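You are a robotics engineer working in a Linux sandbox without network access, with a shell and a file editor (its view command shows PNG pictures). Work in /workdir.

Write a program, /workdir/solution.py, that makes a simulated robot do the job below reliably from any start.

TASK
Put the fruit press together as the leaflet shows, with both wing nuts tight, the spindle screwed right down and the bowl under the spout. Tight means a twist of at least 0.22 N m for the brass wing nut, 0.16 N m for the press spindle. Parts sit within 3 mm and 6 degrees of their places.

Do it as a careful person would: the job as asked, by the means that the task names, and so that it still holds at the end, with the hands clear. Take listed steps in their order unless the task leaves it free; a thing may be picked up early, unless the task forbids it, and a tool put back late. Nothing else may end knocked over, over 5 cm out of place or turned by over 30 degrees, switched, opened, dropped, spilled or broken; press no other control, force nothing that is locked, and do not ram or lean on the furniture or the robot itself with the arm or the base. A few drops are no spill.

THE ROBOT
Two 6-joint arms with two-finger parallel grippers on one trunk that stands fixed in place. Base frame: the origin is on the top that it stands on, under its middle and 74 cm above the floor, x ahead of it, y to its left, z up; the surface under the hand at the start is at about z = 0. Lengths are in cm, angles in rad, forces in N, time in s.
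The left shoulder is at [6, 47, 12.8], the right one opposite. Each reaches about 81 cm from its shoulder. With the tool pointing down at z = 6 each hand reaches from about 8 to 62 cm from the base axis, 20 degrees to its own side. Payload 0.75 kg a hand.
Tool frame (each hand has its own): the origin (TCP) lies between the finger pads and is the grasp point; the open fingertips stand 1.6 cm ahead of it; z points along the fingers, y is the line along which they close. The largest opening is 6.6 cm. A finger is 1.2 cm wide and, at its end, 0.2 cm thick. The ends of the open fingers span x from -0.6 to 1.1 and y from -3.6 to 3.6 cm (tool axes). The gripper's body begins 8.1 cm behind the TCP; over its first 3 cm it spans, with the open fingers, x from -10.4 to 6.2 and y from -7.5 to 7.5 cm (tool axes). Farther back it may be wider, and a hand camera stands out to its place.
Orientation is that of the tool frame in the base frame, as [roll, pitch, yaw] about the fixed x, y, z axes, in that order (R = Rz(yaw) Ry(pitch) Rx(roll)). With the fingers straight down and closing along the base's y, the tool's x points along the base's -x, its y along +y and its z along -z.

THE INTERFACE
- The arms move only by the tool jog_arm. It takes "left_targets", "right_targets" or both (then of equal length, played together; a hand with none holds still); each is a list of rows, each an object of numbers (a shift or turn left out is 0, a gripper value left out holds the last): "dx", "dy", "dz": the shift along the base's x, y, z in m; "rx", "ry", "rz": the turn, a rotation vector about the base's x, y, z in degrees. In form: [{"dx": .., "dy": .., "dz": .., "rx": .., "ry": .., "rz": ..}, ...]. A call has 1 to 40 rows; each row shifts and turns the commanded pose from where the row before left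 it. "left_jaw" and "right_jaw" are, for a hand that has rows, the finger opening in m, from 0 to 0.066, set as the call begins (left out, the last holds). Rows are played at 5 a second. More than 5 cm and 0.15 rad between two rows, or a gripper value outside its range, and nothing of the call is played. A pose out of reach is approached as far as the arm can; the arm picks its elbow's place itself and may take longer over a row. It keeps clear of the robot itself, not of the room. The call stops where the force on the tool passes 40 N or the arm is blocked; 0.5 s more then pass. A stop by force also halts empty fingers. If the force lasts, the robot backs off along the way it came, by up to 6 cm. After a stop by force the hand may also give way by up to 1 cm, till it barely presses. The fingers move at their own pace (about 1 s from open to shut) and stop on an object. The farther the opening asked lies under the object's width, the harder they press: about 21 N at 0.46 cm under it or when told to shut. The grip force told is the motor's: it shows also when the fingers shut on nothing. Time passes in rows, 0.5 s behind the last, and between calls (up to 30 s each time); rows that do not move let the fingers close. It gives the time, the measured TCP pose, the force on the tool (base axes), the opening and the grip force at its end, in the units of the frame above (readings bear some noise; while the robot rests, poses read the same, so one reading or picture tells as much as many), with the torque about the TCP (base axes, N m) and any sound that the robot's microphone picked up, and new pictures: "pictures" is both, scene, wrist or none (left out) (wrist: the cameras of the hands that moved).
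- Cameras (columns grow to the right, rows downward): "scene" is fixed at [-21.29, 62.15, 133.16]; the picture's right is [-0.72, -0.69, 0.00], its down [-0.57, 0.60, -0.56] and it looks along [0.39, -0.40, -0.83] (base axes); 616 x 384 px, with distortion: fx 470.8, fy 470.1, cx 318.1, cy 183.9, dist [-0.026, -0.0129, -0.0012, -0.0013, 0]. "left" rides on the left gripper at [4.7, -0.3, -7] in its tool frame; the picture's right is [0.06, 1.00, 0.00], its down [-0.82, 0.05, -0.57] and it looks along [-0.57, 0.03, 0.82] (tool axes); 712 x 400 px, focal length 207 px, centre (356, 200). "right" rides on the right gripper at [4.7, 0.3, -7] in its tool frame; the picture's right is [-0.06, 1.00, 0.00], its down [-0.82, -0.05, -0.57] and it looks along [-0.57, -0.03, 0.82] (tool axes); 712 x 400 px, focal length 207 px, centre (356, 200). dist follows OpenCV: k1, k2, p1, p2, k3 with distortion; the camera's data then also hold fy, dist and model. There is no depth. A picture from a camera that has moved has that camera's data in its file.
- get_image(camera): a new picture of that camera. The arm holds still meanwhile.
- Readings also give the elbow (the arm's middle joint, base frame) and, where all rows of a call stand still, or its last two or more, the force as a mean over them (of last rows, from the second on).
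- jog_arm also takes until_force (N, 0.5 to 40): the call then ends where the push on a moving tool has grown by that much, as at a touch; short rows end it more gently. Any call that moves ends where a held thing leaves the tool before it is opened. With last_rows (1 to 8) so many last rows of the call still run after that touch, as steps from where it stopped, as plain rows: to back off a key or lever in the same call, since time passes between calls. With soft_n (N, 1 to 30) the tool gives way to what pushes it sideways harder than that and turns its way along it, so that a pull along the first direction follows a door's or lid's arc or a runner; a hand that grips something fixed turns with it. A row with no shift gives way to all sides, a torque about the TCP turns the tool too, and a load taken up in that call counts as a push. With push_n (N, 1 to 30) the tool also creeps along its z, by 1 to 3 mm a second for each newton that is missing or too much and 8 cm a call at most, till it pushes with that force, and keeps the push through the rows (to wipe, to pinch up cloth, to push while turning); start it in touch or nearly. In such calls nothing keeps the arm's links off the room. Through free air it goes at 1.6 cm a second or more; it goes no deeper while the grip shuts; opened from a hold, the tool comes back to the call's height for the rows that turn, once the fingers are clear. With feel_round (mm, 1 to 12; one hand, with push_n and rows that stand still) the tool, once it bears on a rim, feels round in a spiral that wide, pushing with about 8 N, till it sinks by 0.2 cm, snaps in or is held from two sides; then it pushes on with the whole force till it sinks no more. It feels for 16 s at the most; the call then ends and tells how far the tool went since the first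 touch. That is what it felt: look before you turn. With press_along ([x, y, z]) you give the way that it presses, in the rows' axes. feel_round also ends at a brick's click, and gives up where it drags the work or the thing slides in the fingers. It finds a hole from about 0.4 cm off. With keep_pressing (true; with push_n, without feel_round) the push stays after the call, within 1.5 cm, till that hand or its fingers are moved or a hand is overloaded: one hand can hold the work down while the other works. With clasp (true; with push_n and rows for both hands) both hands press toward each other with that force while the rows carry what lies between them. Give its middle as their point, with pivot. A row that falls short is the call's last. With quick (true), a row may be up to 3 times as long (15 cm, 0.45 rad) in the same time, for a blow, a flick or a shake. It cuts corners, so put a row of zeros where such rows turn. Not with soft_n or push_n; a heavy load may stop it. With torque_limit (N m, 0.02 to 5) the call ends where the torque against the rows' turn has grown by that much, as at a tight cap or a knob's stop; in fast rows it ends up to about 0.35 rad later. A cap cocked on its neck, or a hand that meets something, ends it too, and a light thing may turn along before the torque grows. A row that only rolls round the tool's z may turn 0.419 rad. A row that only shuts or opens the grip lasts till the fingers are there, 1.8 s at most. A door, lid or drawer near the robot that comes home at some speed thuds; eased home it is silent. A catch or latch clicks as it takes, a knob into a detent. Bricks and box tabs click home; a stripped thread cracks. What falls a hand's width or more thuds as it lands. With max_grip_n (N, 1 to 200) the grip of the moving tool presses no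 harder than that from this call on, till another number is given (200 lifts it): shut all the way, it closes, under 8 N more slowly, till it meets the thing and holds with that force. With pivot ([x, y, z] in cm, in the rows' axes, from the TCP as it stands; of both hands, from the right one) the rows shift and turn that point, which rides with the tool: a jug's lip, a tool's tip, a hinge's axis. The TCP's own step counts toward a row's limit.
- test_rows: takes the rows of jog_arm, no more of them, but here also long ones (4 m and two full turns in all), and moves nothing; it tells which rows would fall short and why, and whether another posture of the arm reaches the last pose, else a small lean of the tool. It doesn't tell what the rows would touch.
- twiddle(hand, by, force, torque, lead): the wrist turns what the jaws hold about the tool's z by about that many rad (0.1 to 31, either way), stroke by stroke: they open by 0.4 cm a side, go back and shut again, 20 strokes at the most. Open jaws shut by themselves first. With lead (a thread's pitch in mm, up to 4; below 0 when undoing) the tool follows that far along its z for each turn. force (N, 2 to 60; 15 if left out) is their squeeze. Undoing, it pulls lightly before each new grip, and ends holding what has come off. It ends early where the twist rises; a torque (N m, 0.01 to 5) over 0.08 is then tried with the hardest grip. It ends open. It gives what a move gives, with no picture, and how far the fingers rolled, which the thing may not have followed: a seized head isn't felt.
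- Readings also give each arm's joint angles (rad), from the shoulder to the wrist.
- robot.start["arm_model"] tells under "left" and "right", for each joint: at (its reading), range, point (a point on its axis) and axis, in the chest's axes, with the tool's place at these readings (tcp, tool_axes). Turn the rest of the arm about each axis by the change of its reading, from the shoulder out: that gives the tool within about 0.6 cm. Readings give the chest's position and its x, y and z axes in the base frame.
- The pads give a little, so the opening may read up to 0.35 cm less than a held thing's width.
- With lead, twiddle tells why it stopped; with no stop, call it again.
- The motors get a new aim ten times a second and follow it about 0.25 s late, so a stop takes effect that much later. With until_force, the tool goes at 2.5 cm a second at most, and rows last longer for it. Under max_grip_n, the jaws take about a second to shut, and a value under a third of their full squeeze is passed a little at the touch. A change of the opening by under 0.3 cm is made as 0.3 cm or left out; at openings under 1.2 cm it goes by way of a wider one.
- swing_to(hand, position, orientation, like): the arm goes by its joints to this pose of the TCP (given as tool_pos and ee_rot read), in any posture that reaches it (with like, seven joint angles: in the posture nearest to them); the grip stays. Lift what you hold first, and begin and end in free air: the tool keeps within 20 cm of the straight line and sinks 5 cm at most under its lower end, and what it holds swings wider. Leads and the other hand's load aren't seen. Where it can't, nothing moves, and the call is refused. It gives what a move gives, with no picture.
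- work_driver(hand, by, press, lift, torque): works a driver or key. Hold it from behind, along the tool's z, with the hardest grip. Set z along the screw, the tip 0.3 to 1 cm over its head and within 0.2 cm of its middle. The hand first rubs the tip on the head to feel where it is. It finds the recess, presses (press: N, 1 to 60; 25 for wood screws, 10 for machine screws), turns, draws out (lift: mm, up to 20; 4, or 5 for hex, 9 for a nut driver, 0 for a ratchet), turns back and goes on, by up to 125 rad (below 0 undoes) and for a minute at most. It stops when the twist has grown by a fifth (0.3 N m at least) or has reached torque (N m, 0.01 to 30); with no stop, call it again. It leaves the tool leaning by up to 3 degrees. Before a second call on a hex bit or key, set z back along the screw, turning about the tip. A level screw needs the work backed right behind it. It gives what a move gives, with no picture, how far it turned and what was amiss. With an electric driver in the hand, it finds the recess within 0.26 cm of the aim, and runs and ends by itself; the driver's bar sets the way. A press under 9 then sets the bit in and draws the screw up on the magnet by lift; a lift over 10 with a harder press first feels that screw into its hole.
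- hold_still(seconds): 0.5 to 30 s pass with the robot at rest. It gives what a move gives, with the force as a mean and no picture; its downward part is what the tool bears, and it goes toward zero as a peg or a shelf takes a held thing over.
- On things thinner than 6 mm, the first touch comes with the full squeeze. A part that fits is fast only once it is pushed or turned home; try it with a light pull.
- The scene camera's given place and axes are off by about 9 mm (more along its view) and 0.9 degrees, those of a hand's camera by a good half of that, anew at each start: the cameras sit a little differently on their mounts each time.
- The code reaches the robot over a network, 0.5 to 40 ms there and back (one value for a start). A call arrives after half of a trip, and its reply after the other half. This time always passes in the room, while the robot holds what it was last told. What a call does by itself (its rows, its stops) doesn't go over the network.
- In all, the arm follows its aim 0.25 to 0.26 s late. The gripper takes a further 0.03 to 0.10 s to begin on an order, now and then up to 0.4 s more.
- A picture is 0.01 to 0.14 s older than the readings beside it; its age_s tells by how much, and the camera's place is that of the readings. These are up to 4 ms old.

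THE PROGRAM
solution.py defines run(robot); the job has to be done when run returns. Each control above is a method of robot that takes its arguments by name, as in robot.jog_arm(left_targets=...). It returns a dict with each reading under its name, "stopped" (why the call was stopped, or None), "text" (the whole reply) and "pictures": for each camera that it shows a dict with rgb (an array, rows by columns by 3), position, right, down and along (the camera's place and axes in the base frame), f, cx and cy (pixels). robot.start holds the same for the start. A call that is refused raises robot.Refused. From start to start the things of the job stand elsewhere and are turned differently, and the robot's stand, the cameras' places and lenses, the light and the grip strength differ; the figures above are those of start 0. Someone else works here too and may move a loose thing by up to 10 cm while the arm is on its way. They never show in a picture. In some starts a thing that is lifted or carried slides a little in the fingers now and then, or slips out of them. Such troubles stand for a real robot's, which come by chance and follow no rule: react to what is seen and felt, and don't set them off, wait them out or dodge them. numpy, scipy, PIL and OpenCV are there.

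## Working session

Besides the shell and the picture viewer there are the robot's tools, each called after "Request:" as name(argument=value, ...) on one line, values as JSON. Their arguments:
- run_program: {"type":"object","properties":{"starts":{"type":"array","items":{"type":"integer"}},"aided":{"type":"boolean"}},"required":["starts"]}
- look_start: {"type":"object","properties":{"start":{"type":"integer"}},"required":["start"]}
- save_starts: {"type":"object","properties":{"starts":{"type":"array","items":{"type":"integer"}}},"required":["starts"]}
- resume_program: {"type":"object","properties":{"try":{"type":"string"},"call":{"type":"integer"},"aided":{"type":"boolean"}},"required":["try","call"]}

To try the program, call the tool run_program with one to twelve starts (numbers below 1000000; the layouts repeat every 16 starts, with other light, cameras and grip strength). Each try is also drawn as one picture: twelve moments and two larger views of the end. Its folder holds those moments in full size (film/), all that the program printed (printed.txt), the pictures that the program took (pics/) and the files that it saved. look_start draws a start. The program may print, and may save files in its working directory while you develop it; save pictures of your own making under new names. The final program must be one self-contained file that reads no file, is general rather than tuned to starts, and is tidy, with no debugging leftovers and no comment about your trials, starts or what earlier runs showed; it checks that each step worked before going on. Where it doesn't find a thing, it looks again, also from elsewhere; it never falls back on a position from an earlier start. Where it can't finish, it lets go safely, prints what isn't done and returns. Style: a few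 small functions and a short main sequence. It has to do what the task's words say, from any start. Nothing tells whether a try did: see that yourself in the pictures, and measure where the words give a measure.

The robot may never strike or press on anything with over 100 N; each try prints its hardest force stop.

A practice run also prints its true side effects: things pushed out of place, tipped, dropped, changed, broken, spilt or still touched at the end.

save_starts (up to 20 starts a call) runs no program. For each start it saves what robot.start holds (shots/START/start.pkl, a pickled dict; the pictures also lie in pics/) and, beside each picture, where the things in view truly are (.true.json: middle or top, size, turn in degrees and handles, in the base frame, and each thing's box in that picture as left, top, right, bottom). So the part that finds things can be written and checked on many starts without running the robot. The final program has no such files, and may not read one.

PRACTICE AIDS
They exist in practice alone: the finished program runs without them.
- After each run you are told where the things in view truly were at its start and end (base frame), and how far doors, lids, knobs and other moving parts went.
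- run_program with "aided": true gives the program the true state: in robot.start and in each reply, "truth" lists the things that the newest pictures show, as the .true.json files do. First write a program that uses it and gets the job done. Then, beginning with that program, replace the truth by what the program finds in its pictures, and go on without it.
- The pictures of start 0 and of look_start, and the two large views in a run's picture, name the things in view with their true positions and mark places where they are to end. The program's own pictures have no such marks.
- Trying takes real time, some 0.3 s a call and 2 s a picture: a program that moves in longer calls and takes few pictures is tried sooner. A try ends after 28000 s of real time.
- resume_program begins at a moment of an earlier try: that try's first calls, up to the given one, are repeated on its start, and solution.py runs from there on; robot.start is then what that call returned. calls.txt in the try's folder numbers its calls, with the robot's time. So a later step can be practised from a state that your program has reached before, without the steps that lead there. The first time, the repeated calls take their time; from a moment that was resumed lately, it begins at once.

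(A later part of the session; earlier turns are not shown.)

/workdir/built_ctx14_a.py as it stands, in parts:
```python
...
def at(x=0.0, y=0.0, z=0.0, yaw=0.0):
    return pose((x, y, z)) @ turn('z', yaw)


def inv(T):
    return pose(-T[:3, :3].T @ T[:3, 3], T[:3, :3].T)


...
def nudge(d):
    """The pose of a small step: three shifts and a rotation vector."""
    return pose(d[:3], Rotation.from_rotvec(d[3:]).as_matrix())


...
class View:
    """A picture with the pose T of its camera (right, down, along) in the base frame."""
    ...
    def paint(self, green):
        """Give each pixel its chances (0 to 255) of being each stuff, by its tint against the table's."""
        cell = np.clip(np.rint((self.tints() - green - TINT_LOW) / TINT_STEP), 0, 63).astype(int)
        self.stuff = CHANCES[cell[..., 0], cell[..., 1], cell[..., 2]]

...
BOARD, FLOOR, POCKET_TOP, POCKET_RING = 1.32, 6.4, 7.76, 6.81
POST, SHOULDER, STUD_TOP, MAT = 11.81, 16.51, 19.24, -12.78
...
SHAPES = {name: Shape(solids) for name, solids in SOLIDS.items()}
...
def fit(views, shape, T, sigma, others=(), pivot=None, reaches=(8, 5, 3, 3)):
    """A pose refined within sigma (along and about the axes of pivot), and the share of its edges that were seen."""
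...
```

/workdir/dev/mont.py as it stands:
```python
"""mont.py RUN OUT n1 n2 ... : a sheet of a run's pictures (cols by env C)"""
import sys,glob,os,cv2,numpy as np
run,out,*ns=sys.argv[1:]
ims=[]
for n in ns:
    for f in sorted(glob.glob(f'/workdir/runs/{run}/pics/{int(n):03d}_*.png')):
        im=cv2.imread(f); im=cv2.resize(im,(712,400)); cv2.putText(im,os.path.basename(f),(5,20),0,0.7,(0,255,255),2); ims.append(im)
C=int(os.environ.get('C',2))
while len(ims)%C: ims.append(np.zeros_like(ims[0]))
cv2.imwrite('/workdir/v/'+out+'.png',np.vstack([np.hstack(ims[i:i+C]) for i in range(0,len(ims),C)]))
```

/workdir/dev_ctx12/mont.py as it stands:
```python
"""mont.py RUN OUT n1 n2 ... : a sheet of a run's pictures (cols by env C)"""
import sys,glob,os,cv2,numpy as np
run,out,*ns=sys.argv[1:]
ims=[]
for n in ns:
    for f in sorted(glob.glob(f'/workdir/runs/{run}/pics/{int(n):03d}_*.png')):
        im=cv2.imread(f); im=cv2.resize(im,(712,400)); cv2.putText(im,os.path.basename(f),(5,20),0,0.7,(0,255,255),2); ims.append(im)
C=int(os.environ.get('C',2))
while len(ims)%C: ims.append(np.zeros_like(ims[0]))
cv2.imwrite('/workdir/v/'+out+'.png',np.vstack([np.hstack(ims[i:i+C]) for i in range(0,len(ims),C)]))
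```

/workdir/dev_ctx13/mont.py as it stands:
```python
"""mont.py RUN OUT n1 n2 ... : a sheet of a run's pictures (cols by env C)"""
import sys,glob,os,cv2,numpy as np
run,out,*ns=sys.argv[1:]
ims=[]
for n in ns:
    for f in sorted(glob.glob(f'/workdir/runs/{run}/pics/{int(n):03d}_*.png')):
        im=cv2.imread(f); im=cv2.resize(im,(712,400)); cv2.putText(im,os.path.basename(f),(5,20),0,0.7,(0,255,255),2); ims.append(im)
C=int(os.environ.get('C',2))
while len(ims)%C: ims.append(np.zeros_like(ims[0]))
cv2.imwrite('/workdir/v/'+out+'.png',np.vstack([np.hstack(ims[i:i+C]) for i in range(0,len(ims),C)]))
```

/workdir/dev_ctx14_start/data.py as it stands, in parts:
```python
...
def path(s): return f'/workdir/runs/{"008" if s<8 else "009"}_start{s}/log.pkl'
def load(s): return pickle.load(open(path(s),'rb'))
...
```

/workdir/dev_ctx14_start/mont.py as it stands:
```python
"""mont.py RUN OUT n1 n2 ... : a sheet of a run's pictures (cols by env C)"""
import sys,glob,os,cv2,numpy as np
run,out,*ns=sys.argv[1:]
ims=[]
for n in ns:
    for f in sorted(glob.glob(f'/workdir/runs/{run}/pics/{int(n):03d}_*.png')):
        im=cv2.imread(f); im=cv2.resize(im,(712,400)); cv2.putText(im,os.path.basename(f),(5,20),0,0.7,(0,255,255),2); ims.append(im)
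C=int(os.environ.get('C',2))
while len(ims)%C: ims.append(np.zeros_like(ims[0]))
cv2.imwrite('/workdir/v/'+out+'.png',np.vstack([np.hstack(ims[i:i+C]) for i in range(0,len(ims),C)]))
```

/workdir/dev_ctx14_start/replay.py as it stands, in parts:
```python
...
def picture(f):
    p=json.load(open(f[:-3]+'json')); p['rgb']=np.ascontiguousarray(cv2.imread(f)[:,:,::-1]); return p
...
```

View /workdir/v/m149.png

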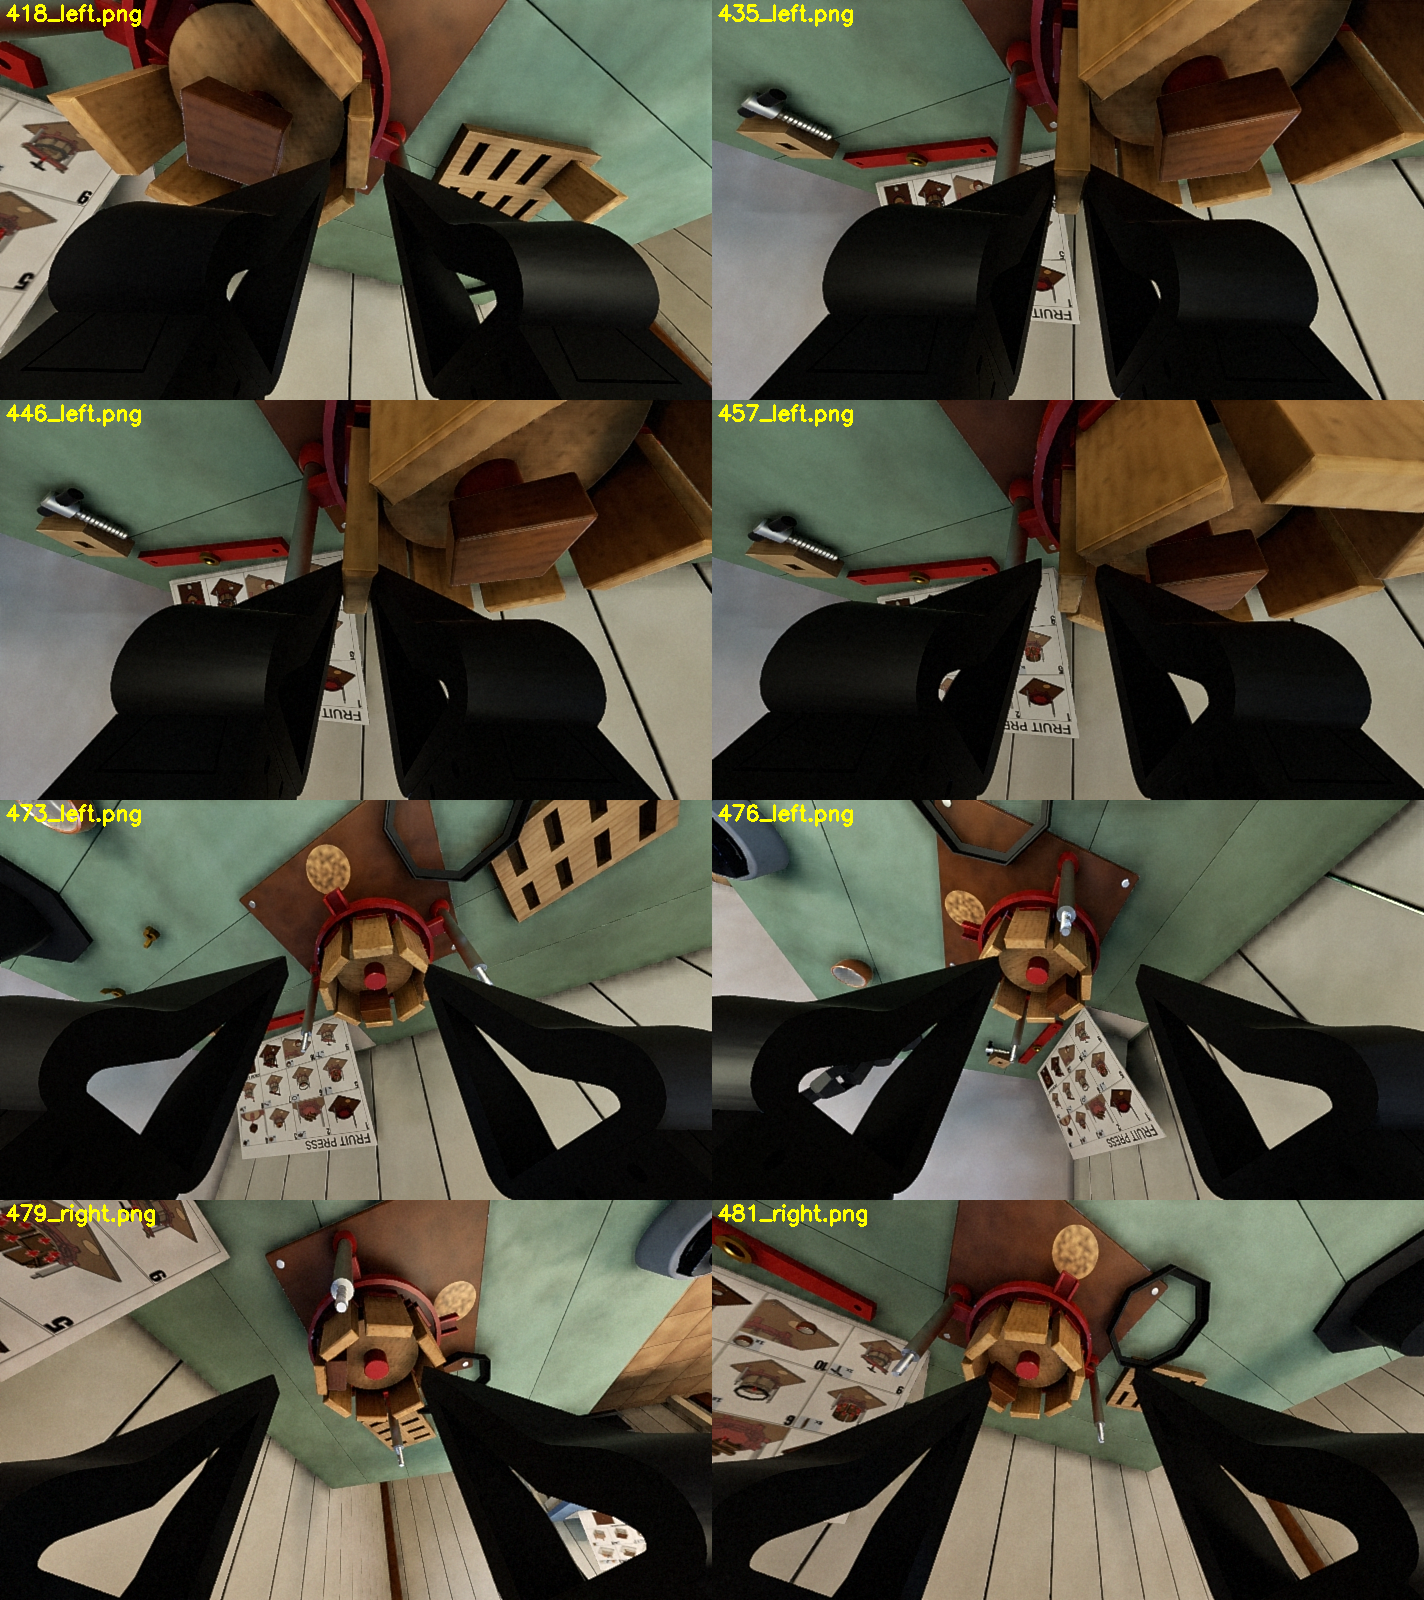

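```bash
cd /workdir/runs; grep -v "jog_arm$" 057_start147/calls.txt | head; tail -3 057_start147/calls.txt; echo; echo "bowl: measured (press frame) vs truth in aided runs"; for f in 04[1-7]*/notes.txt 054*/notes.txt; do grep "measure bowl" $f | tail -1 | sed "s#^#$(dirname $f) #"; done | cut -c1-130; cat /workdir/dev/fin.py
```

```text
1131 2233.6 s jog_arm
1132 2234.3 s jog_arm
1133 2240.2 s jog_arm

bowl: measured (press frame) vs truth in aided runs
041_start16 [1216] measure bowl 0.64 [-12.81   0.05   1.43] 77.4 0.4 T [-12.8   0.    3.1] y-17 t0 f1.4
041_start17 [1027] measure bowl 0.58 [-12.7    0.12   1.45] 121.67 0.61 T [-12.6   0.1   3.1] y-140 t0 f1.4
041_start22 [1124] measure bowl 0.61 [-12.87   0.07   1.44] 120.59 0.38 T [-12.8   0.1   3.1] y174 t0 f1.4
041_start23 [1142] measure bowl 0.59 [-12.7    0.08   1.48] 2.5 0.45 T [-12.6   0.1   3.1] y-113 t0 f1.4
041_start24 [1232] measure bowl 0.56 [-12.74   0.04   1.45] 14.47 0.29 T [-12.7   0.1   3.1] y-165 t0 f1.4
041_start41 [1136] measure bowl 0.58 [-12.73  -0.02   1.4 ] 71.96 0.44 T [-12.7   0.    3.1] y-20 t0 f1.4
041_start42 [1072] measure bowl 0.59 [-12.86   0.04   1.48] 59.25 0.49 T [-12.7   0.    3.1] y62 t0 f1.4
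041_start43 [1074] measure bowl 0.58 [-12.92   0.11   1.47] -133.25 1.15 T [-12.8   0.1   3.1] y143 t0 f1.4
042_start48 [1316] measure bowl 0.66 [-12.76   0.05   1.42] 87.92 0.13 T [-12.7   0.    3.1] y0 t0 f1.4
042_start49 [1072] measure bowl 0.63 [-12.85  -0.09   1.5 ] 106.05 0.62 T [-12.7  -0.1   3.1] y-153 t0 f1.4
042_start50 [1128] measure bowl 0.61 [-12.75   0.08   1.43] -0.08 0.5 T [-12.7   0.1   3.1] y13 t0 f1.4
042_start51 [1254] measure bowl 0.63 [-12.82   0.04   1.46] 15.93 0.17 T [-12.7   0.    3.1] y-126 t0 f1.4
042_start53 [1296] measure bowl 0.66 [-12.85   0.06   1.45] 178.85 0.6 T [-12.8   0.    3.1] y-29 t0 f1.4
042_start56 [1351] measure bowl 0.65 [-12.76   0.1    1.49] 29.78 0.63 T [-12.7   0.    3.1] y-151 t0 f1.4
042_start60 [1331] measure bowl 0.64 [-12.66  -0.05   1.42] 45.23 0.66 T [-12.7   0.    3.1] y152 t0 f1.4
042_start61 [1097] measure bowl 0.65 [-12.81  -0.17   1.42] 120.91 0.33 T [-12.8  -0.2   3.1] y-46 t0 f1.4
042_start62 [1106] measure bowl 0.62 [-12.74   0.04   1.46] 88.38 0.54 T [-12.6   0.    3.1] y3 t0 f1.4
044_start64 [1287] measure bowl 0.63 [-12.67   0.01   1.48] 87.4 0.11 T [-12.6   0.1   3.1] y-1 t0 f1.4
044_start65 [1194] measure bowl 0.64 [-12.67  -0.1    1.43] 105.58 0.63 T [-12.6  -0.1   3.1] y-151 t0 f1.4
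044_start67 [1193] measure bowl 0.63 [-12.76  -0.07   1.46] 76.1 0.43 T [-12.7   0.    3.1] y-66 t0 f1.4
044_start68 [1236] measure bowl 0.61 [-12.8    0.11   1.47] -103.46 0.23 T [-12.7   0.1   3.1] y-94 t0 f1.4
044_start69 [1279] measure bowl 0.59 [-12.87   0.04   1.45] -150.94 0.67 T [-12.8   0.    3.1] y6 t0 f1.4
044_start70 [1110] measure bowl 0.64 [-12.78   0.04   1.47] 121.88 0.25 T [-12.7   0.    3.1] y167 t0 f1.4
044_start72 [1357] measure bowl 0.62 [-12.67   0.03   1.43] 43.59 0.61 T [-12.6   0.    3.1] y-134 t0 f1.4
044_start73 [1232] measure bowl 0.58 [-12.84   0.05   1.44] 0.68 0.29 T [-12.7   0.    3.1] y-91 t0 f1.4
044_start74 [1245] measure bowl 0.59 [-12.88   0.05   1.42] 163.84 0.21 T [-12.8   0.    3.1] y166 t0 f1.4
044_start75 [1172] measure bowl 0.63 [-12.85  -0.01   1.44] -2.37 0.86 T [-12.8   0.    3.1] y-79 t0 f1.4
044_start76 [1251] measure bowl 0.63 [-12.79   0.02   1.47] -104.95 0.32 T [-12.7   0.1   3.1] y-7 t0 f1.4
045_start80 [1292] measure bowl 0.64 [-12.71   0.04   1.46] 14.66 0.11 T [-12.7   0.    3.1] y-74 t0 f1.4
045_start81 [1112] measure bowl 0.64 [-12.8    0.     1.44] 106.86 0.5 T [-12.7   0.    3.1] y-150 t0 f1.4
045_start82 [1143] measure bowl 0.61 [-12.65   0.03   1.43] -1.52 0.26 T [-12.6   0.1   3.1] y18 t0 f1.4
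045_start83 [1104] measure bowl 0.64 [-12.76  -0.01   1.45] 15.34 0.15 T [-12.7   0.    3.1] y-125 t0 f1.4
045_start84 [1144] measure bowl 0.61 [-12.7    0.05   1.43] 2.32 0.56 T [-12.6   0.    3.1] y15 t0 f1.4
045_start85 [1110] measure bowl 0.65 [-12.79   0.05   1.42] -134.15 0.62 T [-12.7   0.    3.1] y15 t0 f1.4
045_start86 [1100] measure bowl 0.63 [-12.8    0.04   1.44] 120.66 0.27 T [-12.7   0.    3.1] y165 t0 f1.4
045_start87 [1181] measure bowl 0.6 [-12.76  -0.02   1.45] -2.43 0.28 T [-12.7   0.    3.1] y-102 t0 f1.4
045_start88 [1264] measure bowl 0.62 [-12.81   0.02   1.44] 44.21 0.43 T [-12.7   0.    3.1] y-134 t0 f1.4
045_start89 [1266] measure bowl 0.52 [-12.73   0.12   1.47] 3.52 0.95 T [-12.6   0.1   3.1] y-97 t0 f1.4
045_start90 [1132] measure bowl 0.61 [-12.87   0.12   1.43] 151.72 0.1 T [-12.8   0.1   3.1] y150 t0 f1.4
045_start91 [1226] measure bowl 0.54 [-12.81   0.01   1.46] 59.94 0.35 T [-12.7   0.    3.1] y-34 t0 f1.4
047_start100 [1185] measure bowl 0.63 [-12.73   0.01   1.47] 0.25 0.3 T [-12.6   0.    3.1] y6 t0 f1.4
047_start101 [1178] measure bowl 0.54 [-12.82  -0.02   1.49] -134.59 0.93 T [-12.7  -0.1   3.1] y13 t0 f1.4
047_start102 [1067] measure bowl 0.57 [-12.79  -0.03   1.45] 120.4 0.2 T [-12.7   0.    3.1] y167 t0 f1.4
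047_start103 [1145] measure bowl 0.63 [-12.78   0.09   1.42] -59.56 0.3 T [-12.7   0.1   3.1] y-171 t0 f1.4
047_start92 [1238] measure bowl 0.63 [-12.82  -0.     1.43] -120.7 0.31 T [-12.8   0.    3.1] y-15 t0 f1.4
047_start93 [1076] measure bowl 0.66 [-12.76  -0.06   1.43] 136.19 0.2 T [-12.7  -0.1   3.1] y-32 t0 f1.4
047_start94 [1303] measure bowl 0.56 [-12.69   0.05   1.48] 88.99 0.35 T [-12.6   0.    3.1] y6 t0 f1.4
047_start95 [1273] measure bowl 0.59 [-12.75  -0.     1.44] 0.27 0.61 T [-12.7   0.    3.1] y-127 t0 f1.4
047_start96 [1318] measure bowl 0.62 [-12.76  -0.     1.49] 16.32 0.32 T [-12.7  -0.1   3.1] y-74 t0 f1.4
047_start97 [1155] measure bowl 0.55 [-12.76  -0.04   1.46] 103.47 0.75 T [-12.7   0.    3.1] y-153 t0 f1.4
047_start98 [1223] measure bowl 0.6 [-12.76  -0.03   1.48] -0.38 0.4 T [-12.7   0.    3.1] y14 t0 f1.4
047_start99 [1203] measure bowl 0.6 [-12.74   0.06   1.46] 31.33 0.45 T [-12.6   0.1   3.1] y-107 t0 f1.4
054_start128 [1346] measure bowl 0.66 [-12.82  -0.01   1.44] 15.94 0.18 T [-12.8   0.    3.1] y-76 t0 f1.4
054_start129 [1222] measure bowl 0.59 [-12.78   0.06   1.44] 106.57 0.27 T [-12.7   0.    3.1] y-156 t0 f1.4
054_start130 [1094] measure bowl 0.64 [-12.87   0.01   1.45] 1.02 0.61 T [-12.8   0.    3.1] y15 t0 f1.4
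054_start131 [1181] measure bowl 0.57 [-12.69  -0.01   1.51] 30.79 0.44 T [-12.6   0.    3.1] y-101 t0 f1.4
054_start132 [1159] measure bowl 0.63 [-12.82  -0.04   1.45] 0.37 0.23 T [-12.7  -0.1   3.1] y15 t0 f1.4
054_start133 [1383] measure bowl 0.65 [-12.85   0.04   1.46] -149.45 0.72 T [-12.7   0.    3.1] y1 t0 f1.4
054_start134 [1115] measure bowl 0.63 [-12.79   0.01   1.47] 118.59 0.48 T [-12.7   0.    3.1] y179 t0 f1.4
054_start135 [1144] measure bowl 0.59 [-12.81  -0.01   1.47] -0.43 0.44 T [-12.7   0.    3.1] y-104 t0 f1.4
054_start137 [1221] measure bowl 0.64 [-12.8    0.1    1.48] 1.51 0.28 T [-12.7   0.1   3.1] y-87 t0 f1.4
054_start138 [1174] measure bowl 0.51 [-12.87  -0.08   1.47] 150.7 0.46 T [-12.7  -0.1   3.1] y152 t0 f1.4
054_start139 [1392] measure bowl 0.6 [-12.85   0.12   1.49] -163.81 1.03 
"""last true offsets (mm, deg) of the loose parts on the press: fin.py RUN..."""
import sys,pickle,glob,numpy as np,re
for run in sys.argv[1:]:
  for d in sorted(glob.glob(f'/workdir/runs/{run}_*')):
    base,log=pickle.load(open(d+'/log.pkl','rb')); n,b=None,None
    sys.path.insert(0,'/workdir/dev'); import job
    p=pickle.load(open(d+'/surveyed.pkl','rb'))[1].press.T[:2,3]; c0=np.array([31+5*round((p[0]-31)/5),5*round(p[1]/5)])
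    out={}
    for c,kw,r in log:
        for t in r.get('truth') or []:
            for k,z,x,per in (('grid',7,0,90),('plate',9,0,0),('block',12.5,0,90),('bowl',2.8,-12.78,0)):
                o=(np.array(t['centre'][:2])-c0-[x,0])*10
                if k in t['name'] and t['centre'][2]>z and np.hypot(*o)<8 and t['centre'][2]<z+.95:
                    out.setdefault(k,[]).append('%.0f,%.0f'%tuple(o)+(' %d°'%((t['yaw']+45)%90-45) if per else ''))
    print(d[-11:],' | '.join(f'{k} {v[min(2,len(v)-1)]} > {v[-1]}' for k,v in out.items()))
```

```bash
cd /workdir/runs/057_start142; ls pics | sort -n | tail -24 | grep png | tr '\n' ' '; cd /workdir/dev; L=$(ls ../runs/057_start142/pics | grep png | sort -n | tail -4 | cut -d_ -f1); python mont.py 057_start142 m142 $L
```

```text
1125_left.png 1136_left.png 1148_left.png 1160_left.png 1162_left.png 1164_left.png 1175_left.png 1178_left.png 1180_left.png 1189_left.png 1197_left.png 1204_left.png 
```

View /workdir/v/m142.png

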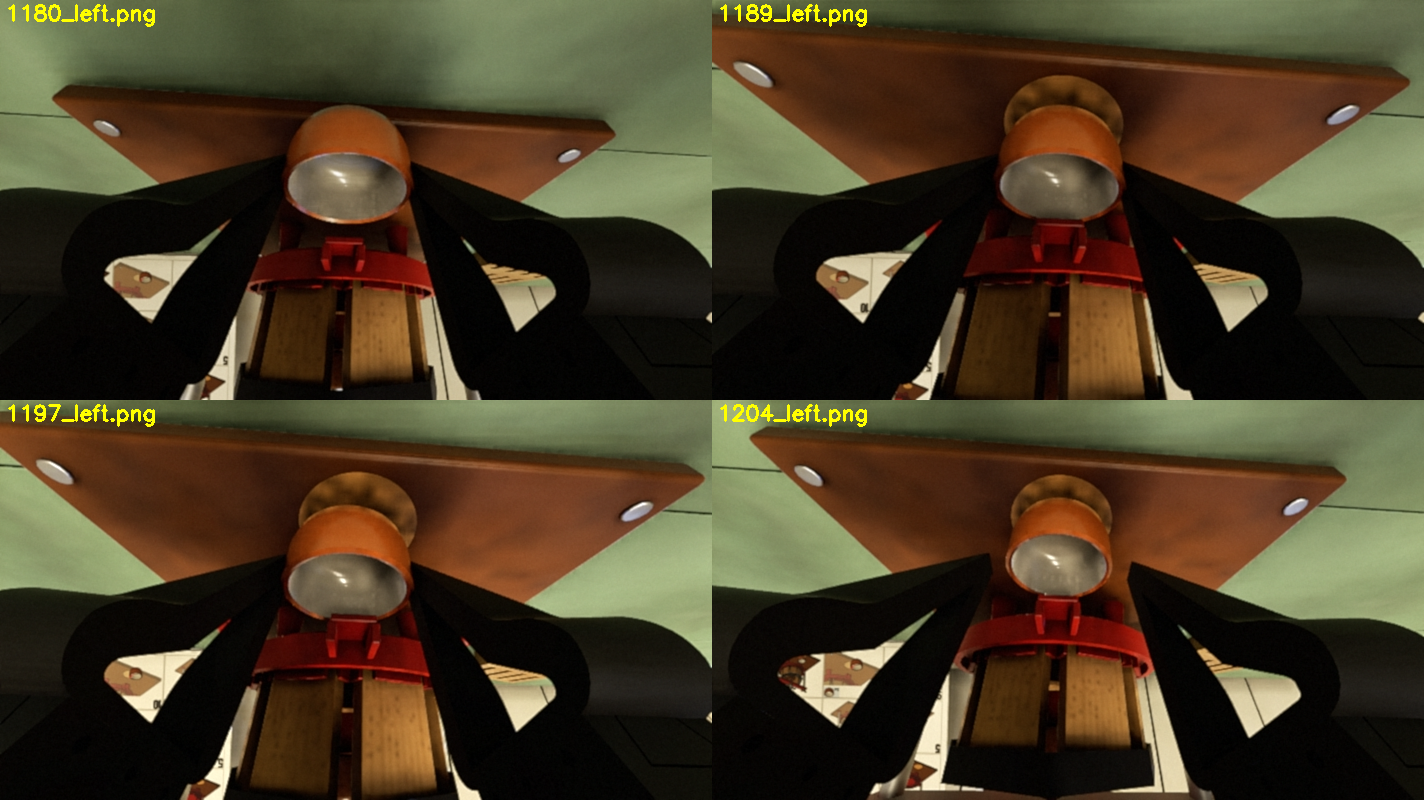

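```bash
cd /workdir/dev; python - <<'E'
import json,glob
f=sorted(glob.glob('/workdir/shots/*/pics/*scene*.true.json'))[0]
d=json.load(open(f)); L=d if isinstance(d,list) else d.get('things',d)
print(f,type(d)); print(sorted({t['name'] for t in L}) if isinstance(L,list) else L.keys())
E
cat > x4.py <<'E'
from replay import *
import sys
D.on=False
class A: pass
def look(run,n,side,c):
    v=View(picture(f'/workdir/runs/{run}/pics/{n}_{side}.png'))
    v.paint(np.array((-0.11,-0.25,4.9)))
    dark=(cv2.GaussianBlur(np.asarray(v.rgb,np.float32),(0,0),2).max(-1)<28).astype(np.uint8)
    dark=cv2.dilate(cv2.morphologyEx(dark,cv2.MORPH_OPEN,np.ones((15,15),np.uint8)),np.ones((9,9),np.uint8))
    v.blind=dark if dark.shape==v.blind.shape else dark.T
    P=at(*c); B=SHAPES['bowl']
    rng=np.random.default_rng(0); best=[]
    for k in range(40):
        G=v.T@nudge(rng.normal(0,1,6)*[.5,.5,.5,.04,.04,.04])@inv(v.T)@P
        T,s=fit([v],SHAPES['press'],G,(2,2,2,.08,.08,.08),[(B,G@at(MAT,0,BOARD))],v.T,(25,16,10,6,3,3)); best.append((s,T))
    s,T=max(best,key=lambda b:b[0])
    Tb,sb=fit([v],B,T@at(MAT,0,BOARD),(0.4,0.4,0.4,0.06,0.06,0.1),[(SHAPES['press'],T)],reaches=(12,8,5,3,3))
    print(run,round(s,2),round(sb,2),(inv(T)@Tb)[:3,3].round(2))
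look('057_start142',1204,'left',(41,10))
E
python x4.py; cd ../runs/057_start147; ls film; python - <<'E'
import glob,json,os
F=sorted(glob.glob('pics/*.json'),key=lambda f:int(os.path.basename(f).split('_')[0]))
for f in F:
    n=int(os.path.basename(f).split('_')[0])
    if n>=440:
        p=json.load(open(f)); print(os.path.basename(f)[:-5],[round(x) for x in p['position']],end=' | ')
E
```

```text
/workdir/shots/0/pics/000_scene.true.json <class 'dict'>
['brass wing nut', 'cider bowl', 'cross beam', 'drain grid', 'packing block', 'press hoop', 'press stave', 'pressing plate']
057_start142 0.35 0.58 [-12.61  -0.02   1.48]
00_0s.png
01_75s.png
02_139s.png
03_203s.png
04_329s.png
05_520s.png
06_797s.png
07_1035s.png
08_1278s.png
09_1493s.png
10_1843s.png
11_2240s.png
441_right [10, -16, 10] | 446_left [12, -4, 15] | 448_left [13, -5, 11] | 455_left [13, -5, 11] | 457_left [36, 15, 29] | 461_left [41, 15, 28] | 467_left [40, 15, 27] | 469_left [40, 15, 26] | 471_left [40, 15, 25] | 473_left [40, 15, 25] | 477_left [40, 16, 28] | 480_right [22, -28, 13] | 482_right [24, -29, 9] | 488_right [25, -29, 8] | 490_right [36, -6, 26] | 493_right [36, -6, 27] | 509_right [34, -7, 28] | 512_right [43, -1, 32] | 527_right [42, -1, 32] | 542_right [43, -2, 31] | 556_right [43, -1, 30] | 569_right [43, -1, 30] | 582_right [43, -1, 30] | 598_right [43, -7, 30] | 611_right [42, -7, 30] | 623_right [42, -7, 29] | 636_right [42, -7, 29] | 650_right [42, -7, 29] | 662_right [42, -8, 28] | 674_right [42, -8, 29] | 686_right [43, -1, 30] | 699_right [43, -1, 30] | 710_right [43, -1, 30] | 713_right [14, -36, 17] | 715_right [15, -36, 11] | 723_right [15, -36, 10] | 725_right [15, -4, 10] | 731_right [15, -5, 11] | 734_left [17, 6, 16] | 737_left [18, 5, 11] | 745_left [17, 5, 9] | 747_left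 [45, 26, 29] | 750_left [44, 26, 29] | 762_left [45, 26, 30] | 764_left [38, 18, 30] | 778_left [38, 18, 30] | 788_left [37, 19, 30] | 799_left [37, 19, 30] | 811_left [37, 19, 30] | 823_left [37, 19, 30] | 834_left [37, 19, 30] | 844_left [37, 19, 30] | 855_left [37, 19, 30] | 866_left [37, 19, 30] | 878_left [37, 19, 29] | 890_left [37, 19, 30] | 900_left [37, 19, 30] | 911_left [37, 19, 30] | 921_left [37, 19, 29] | 924_right [54, -45, 16] | 926_right [50, -45, 12] | 934_right [49, -45, 11] | 938_right [33, 6, 23] | 940_right [33, 6, 23] | 946_right [33, 6, 22] | 953_right [33, 6, 22] | 961_right [33, 6, 22] | 970_right [12, 6, 11] | 976_right [14, 6, 12] | 979_left [23, 2, 12] | 981_left [20, 3, 9] | 988_left [19, 4, 8] | 992_left [40, 15, 31] | 994_left [40, 15, 31] | 1010_left [40, 18, 31] | 1012_left [36, 8, 35] | 1025_left [36, 9, 34] | 1036_left [35, 10, 33] | 1048_left [36, 10, 33] | 1060_left [36, 10, 33] | 1072_left [36, 10, 32] | 1085_left [36, 10, 32] | 1096_left [36, 10, 32] | 1108_left [36, 10, 32] | 1119_left [36, 10, 31] | 1130_left [37, 7, 31] | 1143_left [37, 7, 31] | 1155_left [37, 7, 30] | 1157_left [19, -4, 17] | 1159_left [19, -6, 12] | 1169_left [20, -6, 9] | 1171_left [20, 6, 11] | 1174_left [20, 6, 11] | 1182_left [23, 6, 11] | 1189_left [23, 6, 11] | 1197_left [22, 6, 13] | 
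```

```bash
cd /workdir; python - <<'E'
import cv2,numpy as np,glob,os
tiles=[]
for s in (140,141,142,143,144,145,146,147,148,150,151):
    im=cv2.imread(f'runs/057_start{s}/film.png')[600:1000,:640]
    f=sorted(glob.glob(f'runs/057_start{s}/film/*.png'))[-1]
    im=cv2.imread(f); h,w=im.shape[:2]
    r=im.astype(int); red=((r[...,2]>120)&(r[...,2]>3*r[...,1])&(r[...,2]>3*r[...,0])).astype(np.uint8)
    red=cv2.dilate(red,np.ones((9,9),np.uint8)); n,lab,st,c=cv2.connectedComponentsWithStats(red); k=1+st[1:,4].argmax(); x,y=c[k].astype(int)
    x0,y0=np.clip(x-65,0,w-130),np.clip(y-60,0,h-130)
    t=cv2.resize(im[y0:y0+130,x0:x0+130],(390,390),interpolation=cv2.INTER_CUBIC); cv2.putText(t,str(s),(5,25),0,.9,(0,255,255),2); tiles.append(t)
tiles.append(np.zeros_like(tiles[0]))
cv2.imwrite('v/ends057.png',np.vstack([np.hstack(tiles[i:i+4]) for i in (0,4,8)]))
E
```

```text
(no output)
```

View /workdir/v/ends057.png

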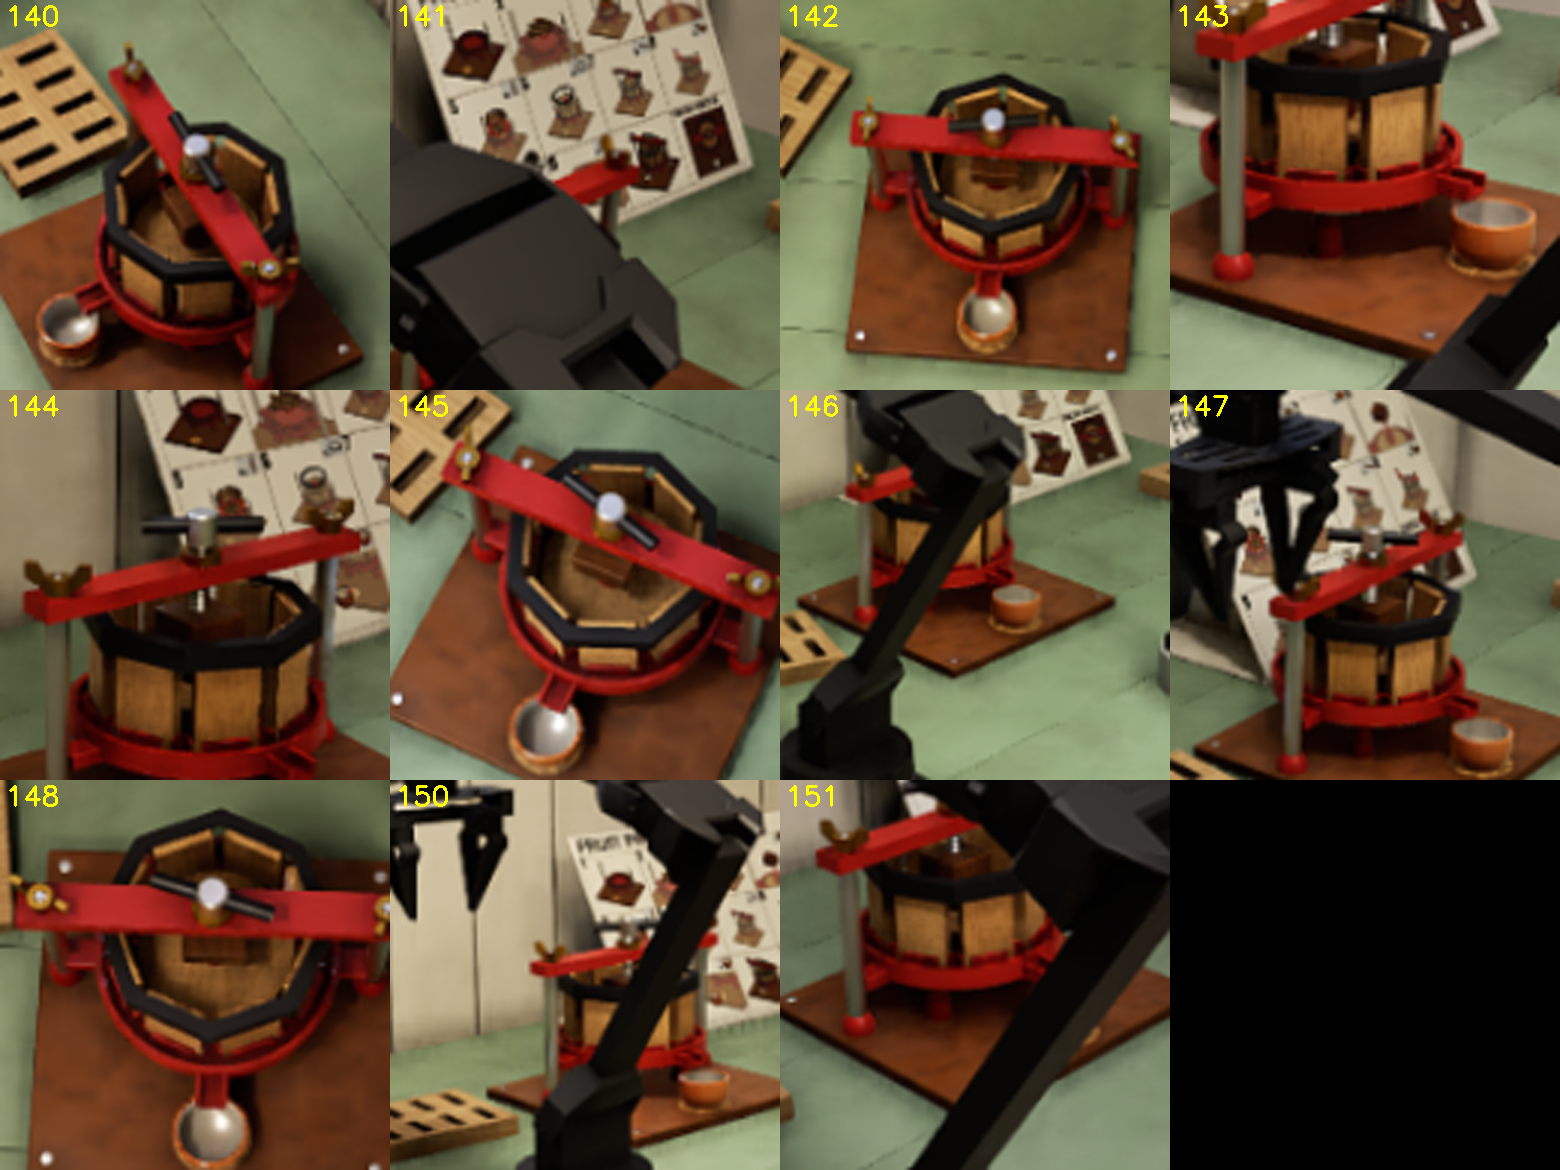

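```bash
cd /workdir/runs; python - <<'E'
import glob,json,os,numpy as np
for s in range(140,152):
    F=sorted(glob.glob(f'057_start{s}/pics/*_left.json')+glob.glob(f'057_start{s}/pics/*_right.json'),key=lambda f:int(os.path.basename(f).split('_')[0]))
    P=[(int(os.path.basename(f).split('_')[0]),os.path.basename(f).split('_')[1][0],np.array(json.load(open(f))['position'])) for f in F]
    P=[p for p in P if p[0]>22]; groups=[]
    for i,(a,b) in enumerate(zip(P,P[1:])):
        if a[2][2]>31 and b[2][2]>31 and np.linalg.norm(a[2]-b[2])>9 and b[0]-a[0]<=5:
            if groups and groups[-1][-1][0]==a[0]: groups[-1].append(b)
            else: groups.append([P[i-1],a,b])
    print(s,'last',P[-1][0])
    for g in groups: print('    after %d%s %s:'%(g[0][0],g[0][1],g[0][2].round().astype(int)),' '.join('%d%s'%(p[0],p[1]) for p in g[1:6]),'n=%d'%(len(g)-1),np.mean([p[2] for p in g[1:]],0).round().astype(int))
E
```

```text
140 last 1245
    after 481l [36  8 26]: 483l 485l 488r 490r n=4 [31  0 34]
    after 493l [33  4 23]: 507l 509l 512r 514r n=4 [31  0 34]
    after 516r [37 -9 24]: 529l 531l 534r 536r n=4 [32  0 33]
141 last 1126
    after 49l [31 10 18]: 61l 64l 68r 71r n=4 [25  2 34]
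    after 376l [50 66 10]: 381l 383l n=2 [37 54 35]
    after 409l [35 13 25]: 411l 413l 417r 419r n=4 [25  3 34]
    after 422l [27 13 24]: 433l 436l 439r 441r n=4 [25  3 34]
    after 445r [ 40 -17   9]: 461r 463r n=2 [ 31 -30  35]
142 last 1204
    after 438l [39 19 26]: 440l 443l 446r 448r n=4 [31  5 34]
    after 451l [33 14 24]: 461l 463l 466r 468r n=4 [31  5 34]
143 last 1255
    after 64r [ 32 -25  10]: 67r 69r n=2 [ 31 -26  35]
    after 437l [34 14 25]: 439l 441l 445r 447r n=4 [29  3 34]
144 last 1361
    after 650r [ 38 -18  25]: 653l 655l 659r 661r n=4 [31 -4 33]
    after 941r [ 24 -51  10]: 946r 948r n=2 [ 23 -50  35]
145 last 1277
    after 78l [36  7 17]: 81l 83l 87r 89r n=4 [27  1 34]
    after 545l [33  9 26]: 547l 549l 552r 554r n=4 [27  1 34]
    after 1242l [17  4 13]: 1244l 1246l 1249r 1251r n=4 [17  0 34]
146 last 1277
    after 460l [40 13 25]: 462l 465l 468r 470r n=4 [28  3 34]
    after 473l [40 13 24]: 486l 488l 491r 493r n=4 [28  3 34]
    after 496l [27  8 24]: 507l 509l 512r 514r n=4 [28  3 34]
147 last 1197
    after 401l [32 14 27]: 403l 406l 409r 411r n=4 [31  4 33]
    after 415r [ 52 -31  11]: 417r 419r n=2 [ 42 -29  35]
148 last 1279
    after 448l [60 44 10]: 453l 455l n=2 [41 42 35]
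    after 483l [36  8 27]: 486l 488l 491r 493r n=4 [31  0 34]
    after 495r [37 -9 25]: 507l 509l 512r 514r n=4 [32  0 34]
    after 980r [ 25 -54  12]: 985r 988r n=2 [ 15 -50  34]
149 last 794
    after 468l [55 44 10]: 473l 476l 479r 481r n=4 [31  2 34]
    after 486l [25 27 12]: 499l 501l 504r n=3 [26 14 34]
    after 509l [20 24 10]: 524l 526l 529r n=3 [26 14 34]
    after 548l [34  7 26]: 552l 554l 557r 559r n=4 [31  0 34]
    after 563r [36 -8 26]: 575l 577l 580r 582r n=4 [31  1 34]
    after 586r [36 -9 25]: 596l 598l 601r 604r n=4 [31  1 34]
    after 609l [36 10 26]: 618l 620l 623r 625r n=4 [31  2 34]
    after 629r [31 -3 25]: 642l 644l 647r 649r n=4 [31  1 34]
    after 654l [33  6 26]: 668l 670l 673r 675r n=4 [31  2 34]
    after 679r [31 -3 25]: 690l 692l 695r 697r n=4 [31  1 34]
    after 703l [37 11 25]: 714l 716l 719r 721r n=4 [31  1 34]
    after 725r [41 -8 27]: 739l 741l 744r 746r 749l n=5 [33  2 33]
    after 751l [41  9 27]: 762l 764l 767r 769r 772r n=5 [32  0 34]
    after 774r [33  0 27]: 787l 789l 792r 794r n=4 [31  0 34]
150 last 1178
    after 112l [ 16 -11   8]: 117r 120r n=2 [ 18 -31  35]
    after 427l [39 19 26]: 430l 432l 435r 437r n=4 [31  5 33]
    after 440l [37 18 24]: 452l 454l 457r 459r n=4 [31  5 33]
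151 last 1162
    after 416l [38 19 27]: 419l 421l 424r 426r n=4 [31  4 34]
```

```bash
cd /workdir; python - <<'E'
import glob,json,os,numpy as np,cv2
rows=[]
for s in (141,146,150,151):
    F=sorted(glob.glob(f'runs/057_start{s}/pics/*_left.png')+glob.glob(f'runs/057_start{s}/pics/*_right.png'),key=lambda f:int(os.path.basename(f).split('_')[0]))
    high=[f for f in F if json.load(open(f[:-3]+'json'))['position'][2]>28][-1]
    row=[]
    for f in (high,F[-1]):
        im=cv2.imread(f); cv2.putText(im,f'{s} {os.path.basename(f)}',(5,22),0,.7,(0,255,255),2); row.append(im)
    rows.append(np.hstack(row))
cv2.imwrite('v/hidden057.png',np.vstack(rows))
E
```

```text
(no output)
```

View /workdir/v/hidden057.png

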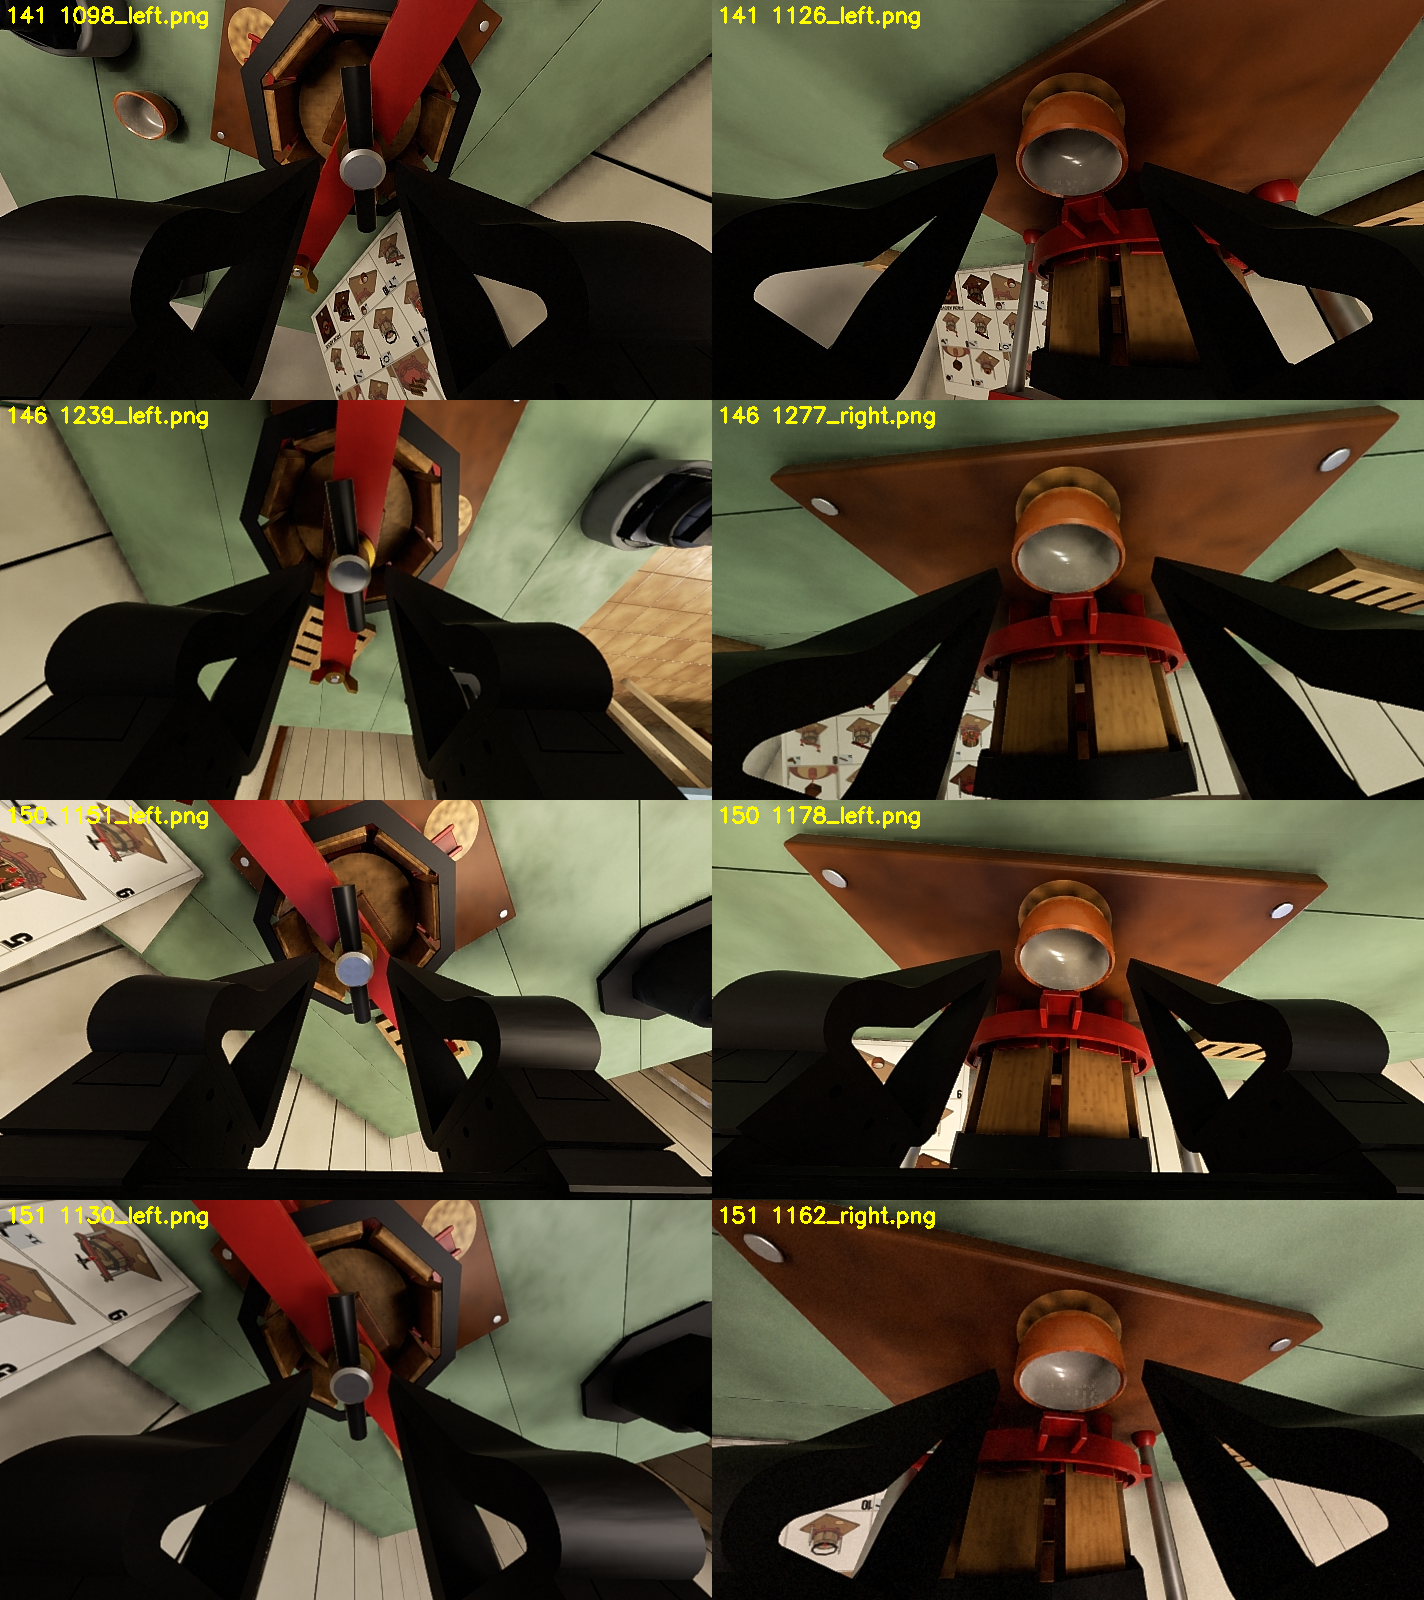

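```bash
cd /workdir; python - <<'E'
import glob,os,numpy as np,cv2
def pic(s,n):
    f=[f for f in glob.glob(f'runs/057_start{s}/pics/{n:03d}_*.png')][0]
    im=cv2.resize(cv2.imread(f),(534,300),interpolation=cv2.INTER_AREA); cv2.putText(im,f'{s} {os.path.basename(f)[:-4]}',(5,22),0,.7,(0,255,255),2); return im
def before(s,n,k):
    N=sorted({int(os.path.basename(f).split('_')[0]) for f in glob.glob(f'runs/057_start{s}/pics/*.png')}); return N[N.index(n)-k]
E=[(141,376,381),(141,445,461),(143,64,67),(144,941,946),(147,415,417),(148,448,453),(148,980,985),(150,112,117),(149,486,499),(149,509,524)]
rows=[np.hstack([pic(s,before(s,a,1)),pic(s,a),pic(s,b)]) for s,a,b in E]
cv2.imwrite('v/ev057a.png',np.vstack(rows[:5])); cv2.imwrite('v/ev057b.png',np.vstack(rows[5:]))
E
```

```text
(no output)
```

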